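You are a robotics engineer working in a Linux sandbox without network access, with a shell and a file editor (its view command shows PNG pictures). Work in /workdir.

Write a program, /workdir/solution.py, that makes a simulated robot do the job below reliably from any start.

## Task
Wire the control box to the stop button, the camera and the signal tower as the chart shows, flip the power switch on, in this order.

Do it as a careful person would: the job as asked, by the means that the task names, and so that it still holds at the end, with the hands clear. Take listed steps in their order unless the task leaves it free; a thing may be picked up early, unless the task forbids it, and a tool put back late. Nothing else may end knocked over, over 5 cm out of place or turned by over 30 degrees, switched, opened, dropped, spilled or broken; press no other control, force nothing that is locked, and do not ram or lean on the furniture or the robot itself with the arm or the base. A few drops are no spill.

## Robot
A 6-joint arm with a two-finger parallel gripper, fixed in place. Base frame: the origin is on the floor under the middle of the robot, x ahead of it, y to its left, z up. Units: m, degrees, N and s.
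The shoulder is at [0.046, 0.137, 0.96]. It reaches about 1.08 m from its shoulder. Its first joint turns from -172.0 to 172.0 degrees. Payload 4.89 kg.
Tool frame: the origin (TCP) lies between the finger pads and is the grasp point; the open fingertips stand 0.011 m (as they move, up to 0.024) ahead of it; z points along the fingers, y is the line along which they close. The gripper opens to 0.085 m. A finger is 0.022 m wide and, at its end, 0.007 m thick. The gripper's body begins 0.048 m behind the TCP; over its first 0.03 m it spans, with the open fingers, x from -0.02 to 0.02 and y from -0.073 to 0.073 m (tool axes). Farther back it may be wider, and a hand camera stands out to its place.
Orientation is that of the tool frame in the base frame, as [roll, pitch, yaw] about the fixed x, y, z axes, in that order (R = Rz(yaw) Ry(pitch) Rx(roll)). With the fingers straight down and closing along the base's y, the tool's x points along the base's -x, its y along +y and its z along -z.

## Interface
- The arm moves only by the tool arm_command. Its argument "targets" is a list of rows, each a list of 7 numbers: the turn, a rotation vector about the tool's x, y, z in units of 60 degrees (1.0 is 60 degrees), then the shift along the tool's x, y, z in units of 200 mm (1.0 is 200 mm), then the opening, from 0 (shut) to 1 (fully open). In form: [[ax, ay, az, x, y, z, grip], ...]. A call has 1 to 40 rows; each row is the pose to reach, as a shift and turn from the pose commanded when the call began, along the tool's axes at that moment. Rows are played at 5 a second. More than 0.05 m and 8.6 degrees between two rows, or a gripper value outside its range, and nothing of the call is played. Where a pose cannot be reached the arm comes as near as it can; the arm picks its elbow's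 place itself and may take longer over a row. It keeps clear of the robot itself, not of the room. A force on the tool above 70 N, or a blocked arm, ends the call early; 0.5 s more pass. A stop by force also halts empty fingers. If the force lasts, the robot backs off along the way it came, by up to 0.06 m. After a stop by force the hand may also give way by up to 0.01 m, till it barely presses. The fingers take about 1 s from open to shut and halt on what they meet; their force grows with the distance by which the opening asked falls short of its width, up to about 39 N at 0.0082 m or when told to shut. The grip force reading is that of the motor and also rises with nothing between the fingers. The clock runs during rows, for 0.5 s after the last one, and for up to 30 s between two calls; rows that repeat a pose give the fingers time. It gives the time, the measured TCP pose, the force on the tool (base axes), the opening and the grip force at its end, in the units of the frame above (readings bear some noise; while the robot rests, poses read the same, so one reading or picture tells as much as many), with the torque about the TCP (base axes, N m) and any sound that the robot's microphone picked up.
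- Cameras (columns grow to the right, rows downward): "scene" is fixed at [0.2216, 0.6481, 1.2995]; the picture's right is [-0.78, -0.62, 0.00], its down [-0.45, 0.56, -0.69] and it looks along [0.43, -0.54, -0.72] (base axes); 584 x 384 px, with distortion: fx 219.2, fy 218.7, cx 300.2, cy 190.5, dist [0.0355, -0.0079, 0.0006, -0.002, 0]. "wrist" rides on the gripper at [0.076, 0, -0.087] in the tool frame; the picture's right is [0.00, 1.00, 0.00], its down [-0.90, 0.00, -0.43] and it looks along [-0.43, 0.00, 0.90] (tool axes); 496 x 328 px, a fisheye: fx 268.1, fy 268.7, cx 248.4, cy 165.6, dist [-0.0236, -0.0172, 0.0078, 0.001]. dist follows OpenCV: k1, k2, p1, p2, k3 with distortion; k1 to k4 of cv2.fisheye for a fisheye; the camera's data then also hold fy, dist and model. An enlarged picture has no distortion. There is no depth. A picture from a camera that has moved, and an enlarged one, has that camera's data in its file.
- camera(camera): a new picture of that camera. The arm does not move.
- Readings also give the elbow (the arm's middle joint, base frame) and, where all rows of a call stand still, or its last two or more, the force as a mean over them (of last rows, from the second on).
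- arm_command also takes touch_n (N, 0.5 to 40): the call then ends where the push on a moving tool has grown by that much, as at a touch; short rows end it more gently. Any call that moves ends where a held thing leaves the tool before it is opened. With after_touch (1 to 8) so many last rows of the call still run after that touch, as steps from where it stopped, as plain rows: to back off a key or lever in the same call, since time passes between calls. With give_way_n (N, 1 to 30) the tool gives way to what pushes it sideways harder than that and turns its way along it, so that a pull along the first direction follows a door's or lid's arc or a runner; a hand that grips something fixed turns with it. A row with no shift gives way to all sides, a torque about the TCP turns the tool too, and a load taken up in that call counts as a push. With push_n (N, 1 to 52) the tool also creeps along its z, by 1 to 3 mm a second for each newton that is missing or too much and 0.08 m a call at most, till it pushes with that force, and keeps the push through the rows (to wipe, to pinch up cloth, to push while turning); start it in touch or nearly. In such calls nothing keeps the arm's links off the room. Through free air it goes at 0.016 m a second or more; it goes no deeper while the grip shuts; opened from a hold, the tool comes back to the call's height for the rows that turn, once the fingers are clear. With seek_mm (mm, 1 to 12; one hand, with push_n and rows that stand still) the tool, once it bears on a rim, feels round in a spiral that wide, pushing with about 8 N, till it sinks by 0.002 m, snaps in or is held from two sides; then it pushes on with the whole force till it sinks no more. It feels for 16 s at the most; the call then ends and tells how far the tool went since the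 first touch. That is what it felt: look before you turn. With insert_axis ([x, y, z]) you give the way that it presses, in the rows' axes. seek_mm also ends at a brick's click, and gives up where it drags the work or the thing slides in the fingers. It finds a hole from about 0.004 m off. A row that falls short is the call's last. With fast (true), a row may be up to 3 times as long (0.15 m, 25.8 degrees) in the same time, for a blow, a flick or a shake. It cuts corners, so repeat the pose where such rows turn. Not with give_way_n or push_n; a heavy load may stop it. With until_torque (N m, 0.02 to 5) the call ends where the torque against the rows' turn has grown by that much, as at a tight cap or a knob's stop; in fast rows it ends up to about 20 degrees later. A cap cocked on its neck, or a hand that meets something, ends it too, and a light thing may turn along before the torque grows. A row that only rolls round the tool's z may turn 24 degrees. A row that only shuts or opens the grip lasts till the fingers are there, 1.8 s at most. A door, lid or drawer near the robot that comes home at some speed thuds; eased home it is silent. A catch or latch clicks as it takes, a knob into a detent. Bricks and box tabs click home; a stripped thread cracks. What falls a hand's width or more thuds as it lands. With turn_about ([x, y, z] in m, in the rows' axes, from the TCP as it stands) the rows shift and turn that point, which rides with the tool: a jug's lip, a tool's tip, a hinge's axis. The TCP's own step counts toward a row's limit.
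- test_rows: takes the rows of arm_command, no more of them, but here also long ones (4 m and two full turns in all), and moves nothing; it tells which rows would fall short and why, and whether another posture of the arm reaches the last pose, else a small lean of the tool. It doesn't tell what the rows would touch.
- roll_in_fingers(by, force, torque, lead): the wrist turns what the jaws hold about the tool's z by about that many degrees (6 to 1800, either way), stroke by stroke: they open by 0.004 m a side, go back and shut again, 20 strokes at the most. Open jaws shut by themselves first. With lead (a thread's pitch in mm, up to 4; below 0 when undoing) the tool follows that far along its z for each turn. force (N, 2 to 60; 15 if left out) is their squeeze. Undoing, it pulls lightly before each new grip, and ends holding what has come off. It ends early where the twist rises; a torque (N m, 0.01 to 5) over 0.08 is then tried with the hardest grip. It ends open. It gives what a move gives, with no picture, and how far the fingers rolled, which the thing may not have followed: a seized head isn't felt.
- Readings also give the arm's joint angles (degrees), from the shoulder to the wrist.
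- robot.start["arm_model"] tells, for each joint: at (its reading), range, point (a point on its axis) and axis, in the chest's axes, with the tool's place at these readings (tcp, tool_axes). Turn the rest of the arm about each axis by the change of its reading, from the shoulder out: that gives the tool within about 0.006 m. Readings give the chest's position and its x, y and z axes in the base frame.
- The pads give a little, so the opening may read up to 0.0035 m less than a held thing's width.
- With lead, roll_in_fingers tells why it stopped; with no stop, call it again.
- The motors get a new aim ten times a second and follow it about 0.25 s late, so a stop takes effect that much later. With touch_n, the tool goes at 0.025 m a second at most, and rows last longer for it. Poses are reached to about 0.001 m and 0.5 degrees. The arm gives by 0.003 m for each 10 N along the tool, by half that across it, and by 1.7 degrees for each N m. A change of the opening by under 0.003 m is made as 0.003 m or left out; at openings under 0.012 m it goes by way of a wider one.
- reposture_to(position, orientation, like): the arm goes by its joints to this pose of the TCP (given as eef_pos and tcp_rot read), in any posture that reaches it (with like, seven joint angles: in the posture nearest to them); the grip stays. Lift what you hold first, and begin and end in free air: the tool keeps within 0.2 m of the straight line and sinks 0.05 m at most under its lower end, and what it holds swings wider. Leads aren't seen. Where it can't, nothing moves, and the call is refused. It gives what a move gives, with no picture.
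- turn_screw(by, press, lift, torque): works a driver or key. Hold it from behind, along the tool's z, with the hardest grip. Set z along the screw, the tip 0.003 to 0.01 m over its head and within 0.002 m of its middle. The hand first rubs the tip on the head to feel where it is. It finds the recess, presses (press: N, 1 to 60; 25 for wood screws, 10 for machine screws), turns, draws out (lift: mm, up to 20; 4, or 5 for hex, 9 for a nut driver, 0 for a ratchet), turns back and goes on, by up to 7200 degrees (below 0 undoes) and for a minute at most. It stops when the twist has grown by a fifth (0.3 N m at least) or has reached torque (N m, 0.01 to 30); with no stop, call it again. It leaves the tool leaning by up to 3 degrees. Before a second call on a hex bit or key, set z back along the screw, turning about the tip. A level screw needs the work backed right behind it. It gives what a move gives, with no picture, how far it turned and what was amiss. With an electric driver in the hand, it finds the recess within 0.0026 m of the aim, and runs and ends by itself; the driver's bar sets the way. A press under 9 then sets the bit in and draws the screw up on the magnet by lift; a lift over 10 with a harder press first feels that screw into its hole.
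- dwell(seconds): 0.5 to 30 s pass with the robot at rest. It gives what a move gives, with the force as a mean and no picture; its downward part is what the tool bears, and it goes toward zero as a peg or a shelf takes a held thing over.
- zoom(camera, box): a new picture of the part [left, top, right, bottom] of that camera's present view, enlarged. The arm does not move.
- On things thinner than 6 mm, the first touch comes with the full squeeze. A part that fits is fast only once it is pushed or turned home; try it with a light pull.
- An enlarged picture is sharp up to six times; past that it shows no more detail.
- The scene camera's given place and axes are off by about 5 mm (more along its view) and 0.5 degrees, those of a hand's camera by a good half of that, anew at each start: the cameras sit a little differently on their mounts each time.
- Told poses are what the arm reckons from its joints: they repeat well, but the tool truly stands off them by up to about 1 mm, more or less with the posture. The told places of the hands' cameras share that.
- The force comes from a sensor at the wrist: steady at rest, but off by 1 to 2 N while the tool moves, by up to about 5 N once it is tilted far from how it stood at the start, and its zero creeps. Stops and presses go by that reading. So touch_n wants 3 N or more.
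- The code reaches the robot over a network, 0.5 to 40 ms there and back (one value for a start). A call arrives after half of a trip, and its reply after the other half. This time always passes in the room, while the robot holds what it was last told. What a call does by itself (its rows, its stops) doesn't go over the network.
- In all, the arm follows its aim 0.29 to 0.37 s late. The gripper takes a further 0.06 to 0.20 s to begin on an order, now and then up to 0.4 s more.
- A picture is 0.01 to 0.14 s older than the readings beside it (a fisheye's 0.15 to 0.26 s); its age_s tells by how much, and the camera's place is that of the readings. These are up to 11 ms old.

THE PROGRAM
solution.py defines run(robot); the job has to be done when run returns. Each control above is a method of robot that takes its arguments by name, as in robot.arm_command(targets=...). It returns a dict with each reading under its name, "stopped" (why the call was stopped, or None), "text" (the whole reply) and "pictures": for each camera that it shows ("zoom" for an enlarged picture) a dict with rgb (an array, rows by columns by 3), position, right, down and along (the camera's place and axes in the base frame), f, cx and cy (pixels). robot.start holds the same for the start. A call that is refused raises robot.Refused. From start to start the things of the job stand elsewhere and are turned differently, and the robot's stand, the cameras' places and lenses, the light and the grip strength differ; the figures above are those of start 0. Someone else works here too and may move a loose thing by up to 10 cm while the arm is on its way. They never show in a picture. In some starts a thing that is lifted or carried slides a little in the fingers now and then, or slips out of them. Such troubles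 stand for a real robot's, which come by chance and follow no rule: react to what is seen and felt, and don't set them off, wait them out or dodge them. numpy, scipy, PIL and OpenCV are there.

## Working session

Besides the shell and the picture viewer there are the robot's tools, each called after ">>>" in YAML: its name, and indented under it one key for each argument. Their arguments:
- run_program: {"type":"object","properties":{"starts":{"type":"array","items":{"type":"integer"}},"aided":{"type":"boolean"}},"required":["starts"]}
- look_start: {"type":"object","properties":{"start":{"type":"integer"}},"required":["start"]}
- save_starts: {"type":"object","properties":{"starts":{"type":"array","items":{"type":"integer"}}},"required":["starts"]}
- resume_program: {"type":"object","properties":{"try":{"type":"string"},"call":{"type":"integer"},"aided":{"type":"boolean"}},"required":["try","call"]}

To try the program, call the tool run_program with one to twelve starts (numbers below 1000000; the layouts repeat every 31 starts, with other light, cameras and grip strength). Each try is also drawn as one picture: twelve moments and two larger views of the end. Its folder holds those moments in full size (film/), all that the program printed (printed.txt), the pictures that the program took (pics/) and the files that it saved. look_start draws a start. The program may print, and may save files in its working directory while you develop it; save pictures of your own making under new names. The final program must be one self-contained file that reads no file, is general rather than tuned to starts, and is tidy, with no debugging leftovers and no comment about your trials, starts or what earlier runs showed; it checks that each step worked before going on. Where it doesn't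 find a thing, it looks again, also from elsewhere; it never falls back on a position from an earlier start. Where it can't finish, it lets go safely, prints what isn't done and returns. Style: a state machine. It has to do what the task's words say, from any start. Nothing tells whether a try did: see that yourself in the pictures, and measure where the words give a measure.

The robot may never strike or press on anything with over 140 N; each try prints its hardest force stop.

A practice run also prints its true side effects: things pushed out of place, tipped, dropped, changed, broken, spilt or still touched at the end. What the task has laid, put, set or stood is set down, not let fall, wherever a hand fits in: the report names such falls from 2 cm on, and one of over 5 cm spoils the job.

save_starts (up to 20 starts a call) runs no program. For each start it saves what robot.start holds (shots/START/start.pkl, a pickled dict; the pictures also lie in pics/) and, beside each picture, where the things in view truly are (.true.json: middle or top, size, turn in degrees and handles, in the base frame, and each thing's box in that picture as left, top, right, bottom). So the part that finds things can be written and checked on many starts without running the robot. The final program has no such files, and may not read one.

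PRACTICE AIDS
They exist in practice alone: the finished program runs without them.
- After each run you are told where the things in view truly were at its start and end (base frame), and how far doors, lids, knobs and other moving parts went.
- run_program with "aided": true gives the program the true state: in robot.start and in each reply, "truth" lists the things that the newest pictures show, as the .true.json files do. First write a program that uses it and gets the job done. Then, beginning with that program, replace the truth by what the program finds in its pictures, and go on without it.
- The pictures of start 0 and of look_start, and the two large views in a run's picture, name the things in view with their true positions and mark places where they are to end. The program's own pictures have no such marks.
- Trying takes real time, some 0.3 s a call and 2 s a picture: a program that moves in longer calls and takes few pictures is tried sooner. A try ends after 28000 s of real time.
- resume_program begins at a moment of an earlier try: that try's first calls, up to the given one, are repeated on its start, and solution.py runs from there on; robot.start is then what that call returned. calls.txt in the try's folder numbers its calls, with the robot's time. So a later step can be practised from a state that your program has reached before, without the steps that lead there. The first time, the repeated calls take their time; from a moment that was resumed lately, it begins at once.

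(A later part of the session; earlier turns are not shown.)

View /workdir/tmp/a.png

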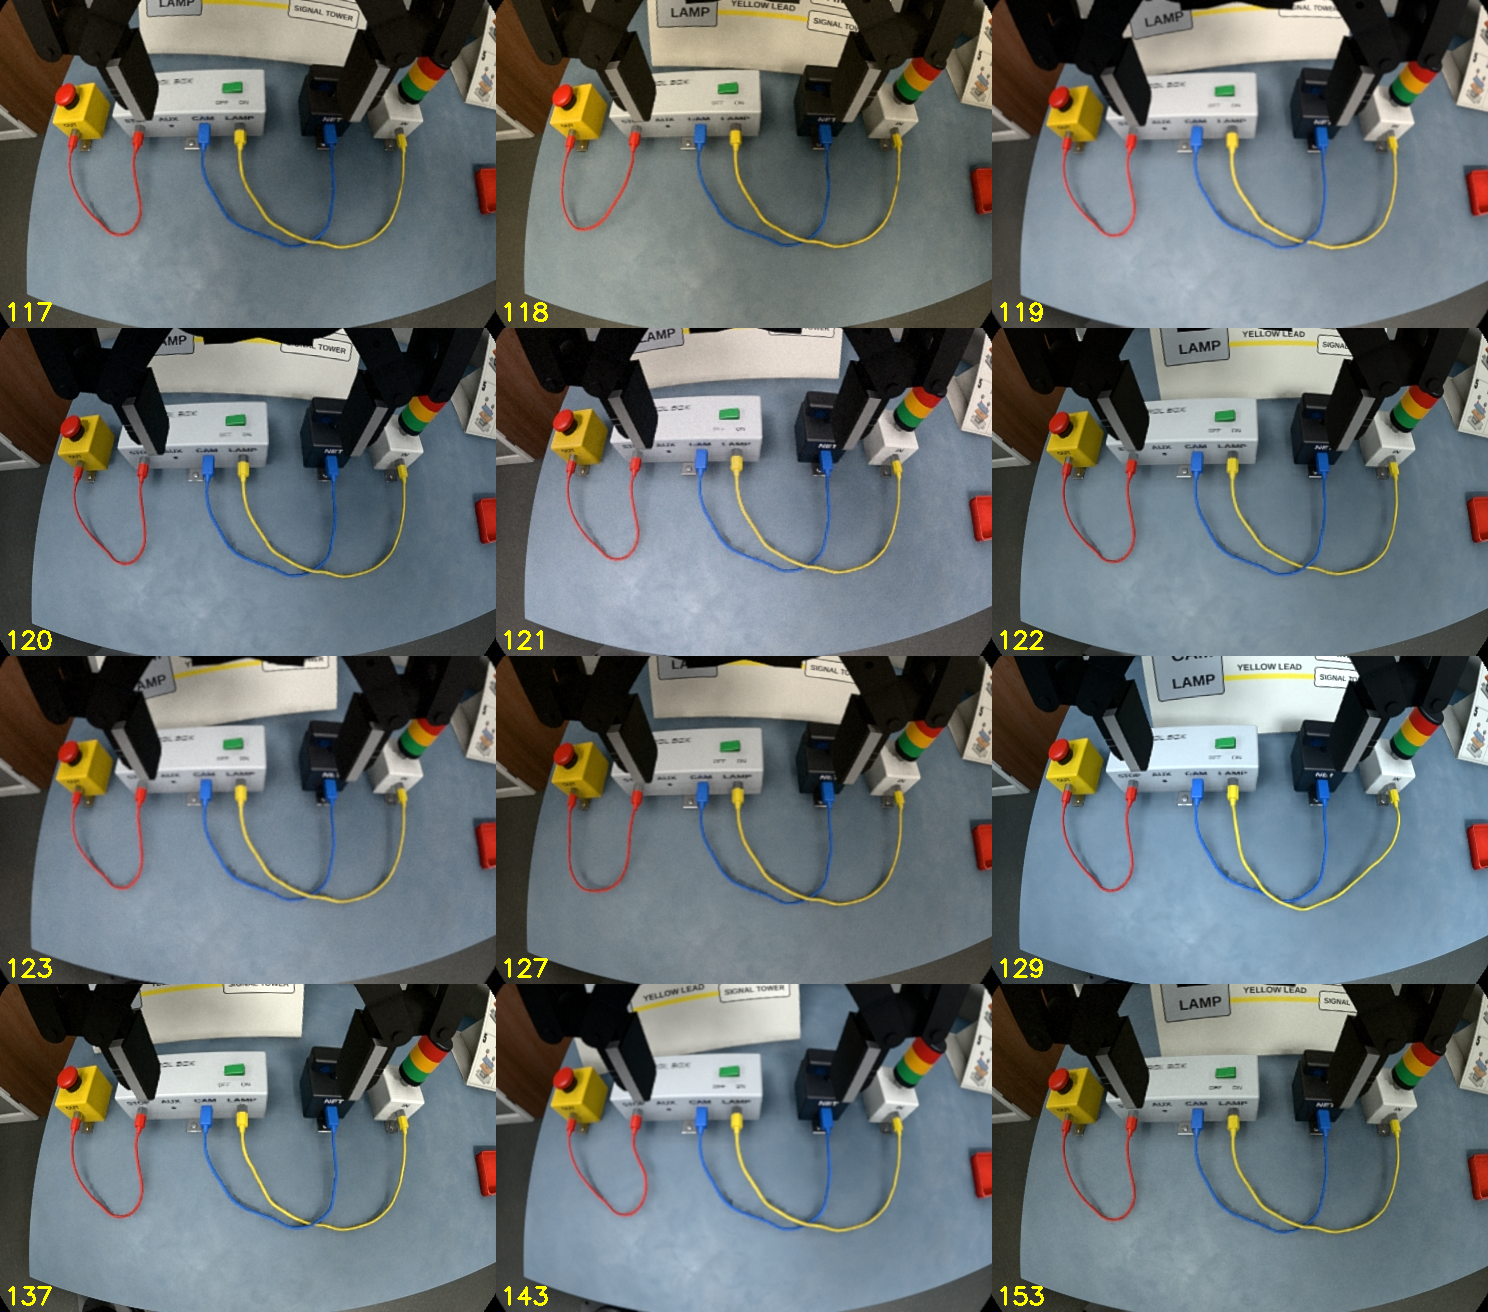

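View /workdir/tmp/b.png

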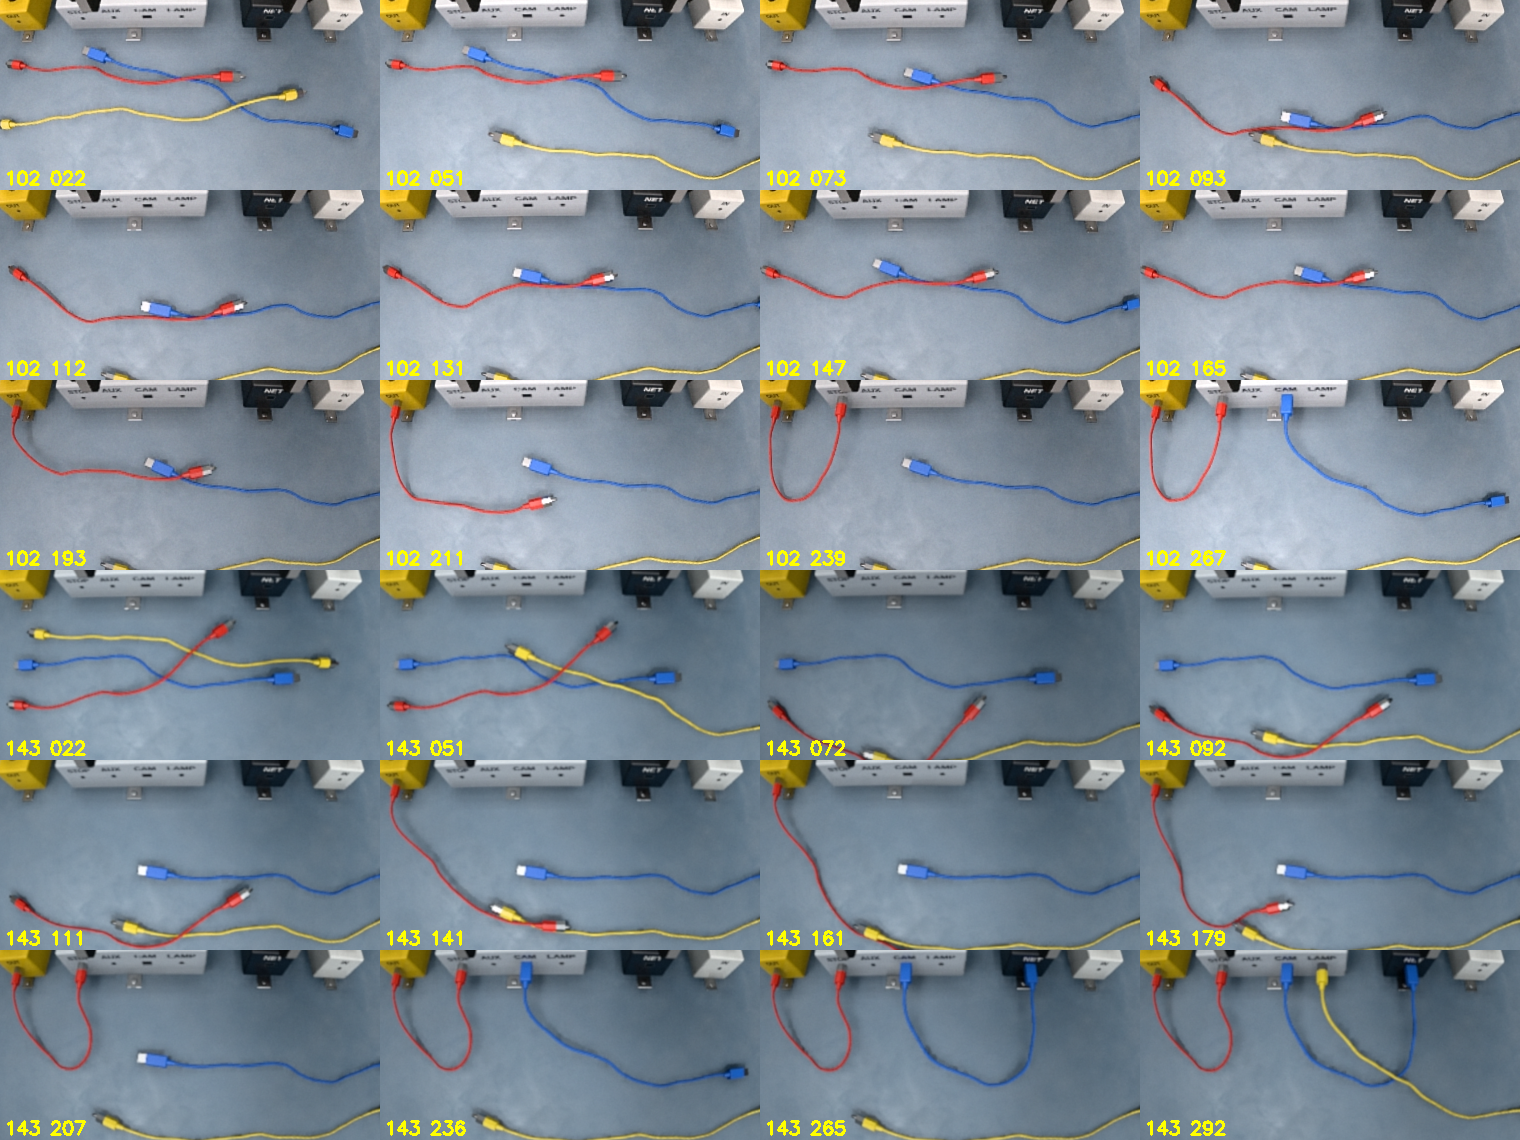

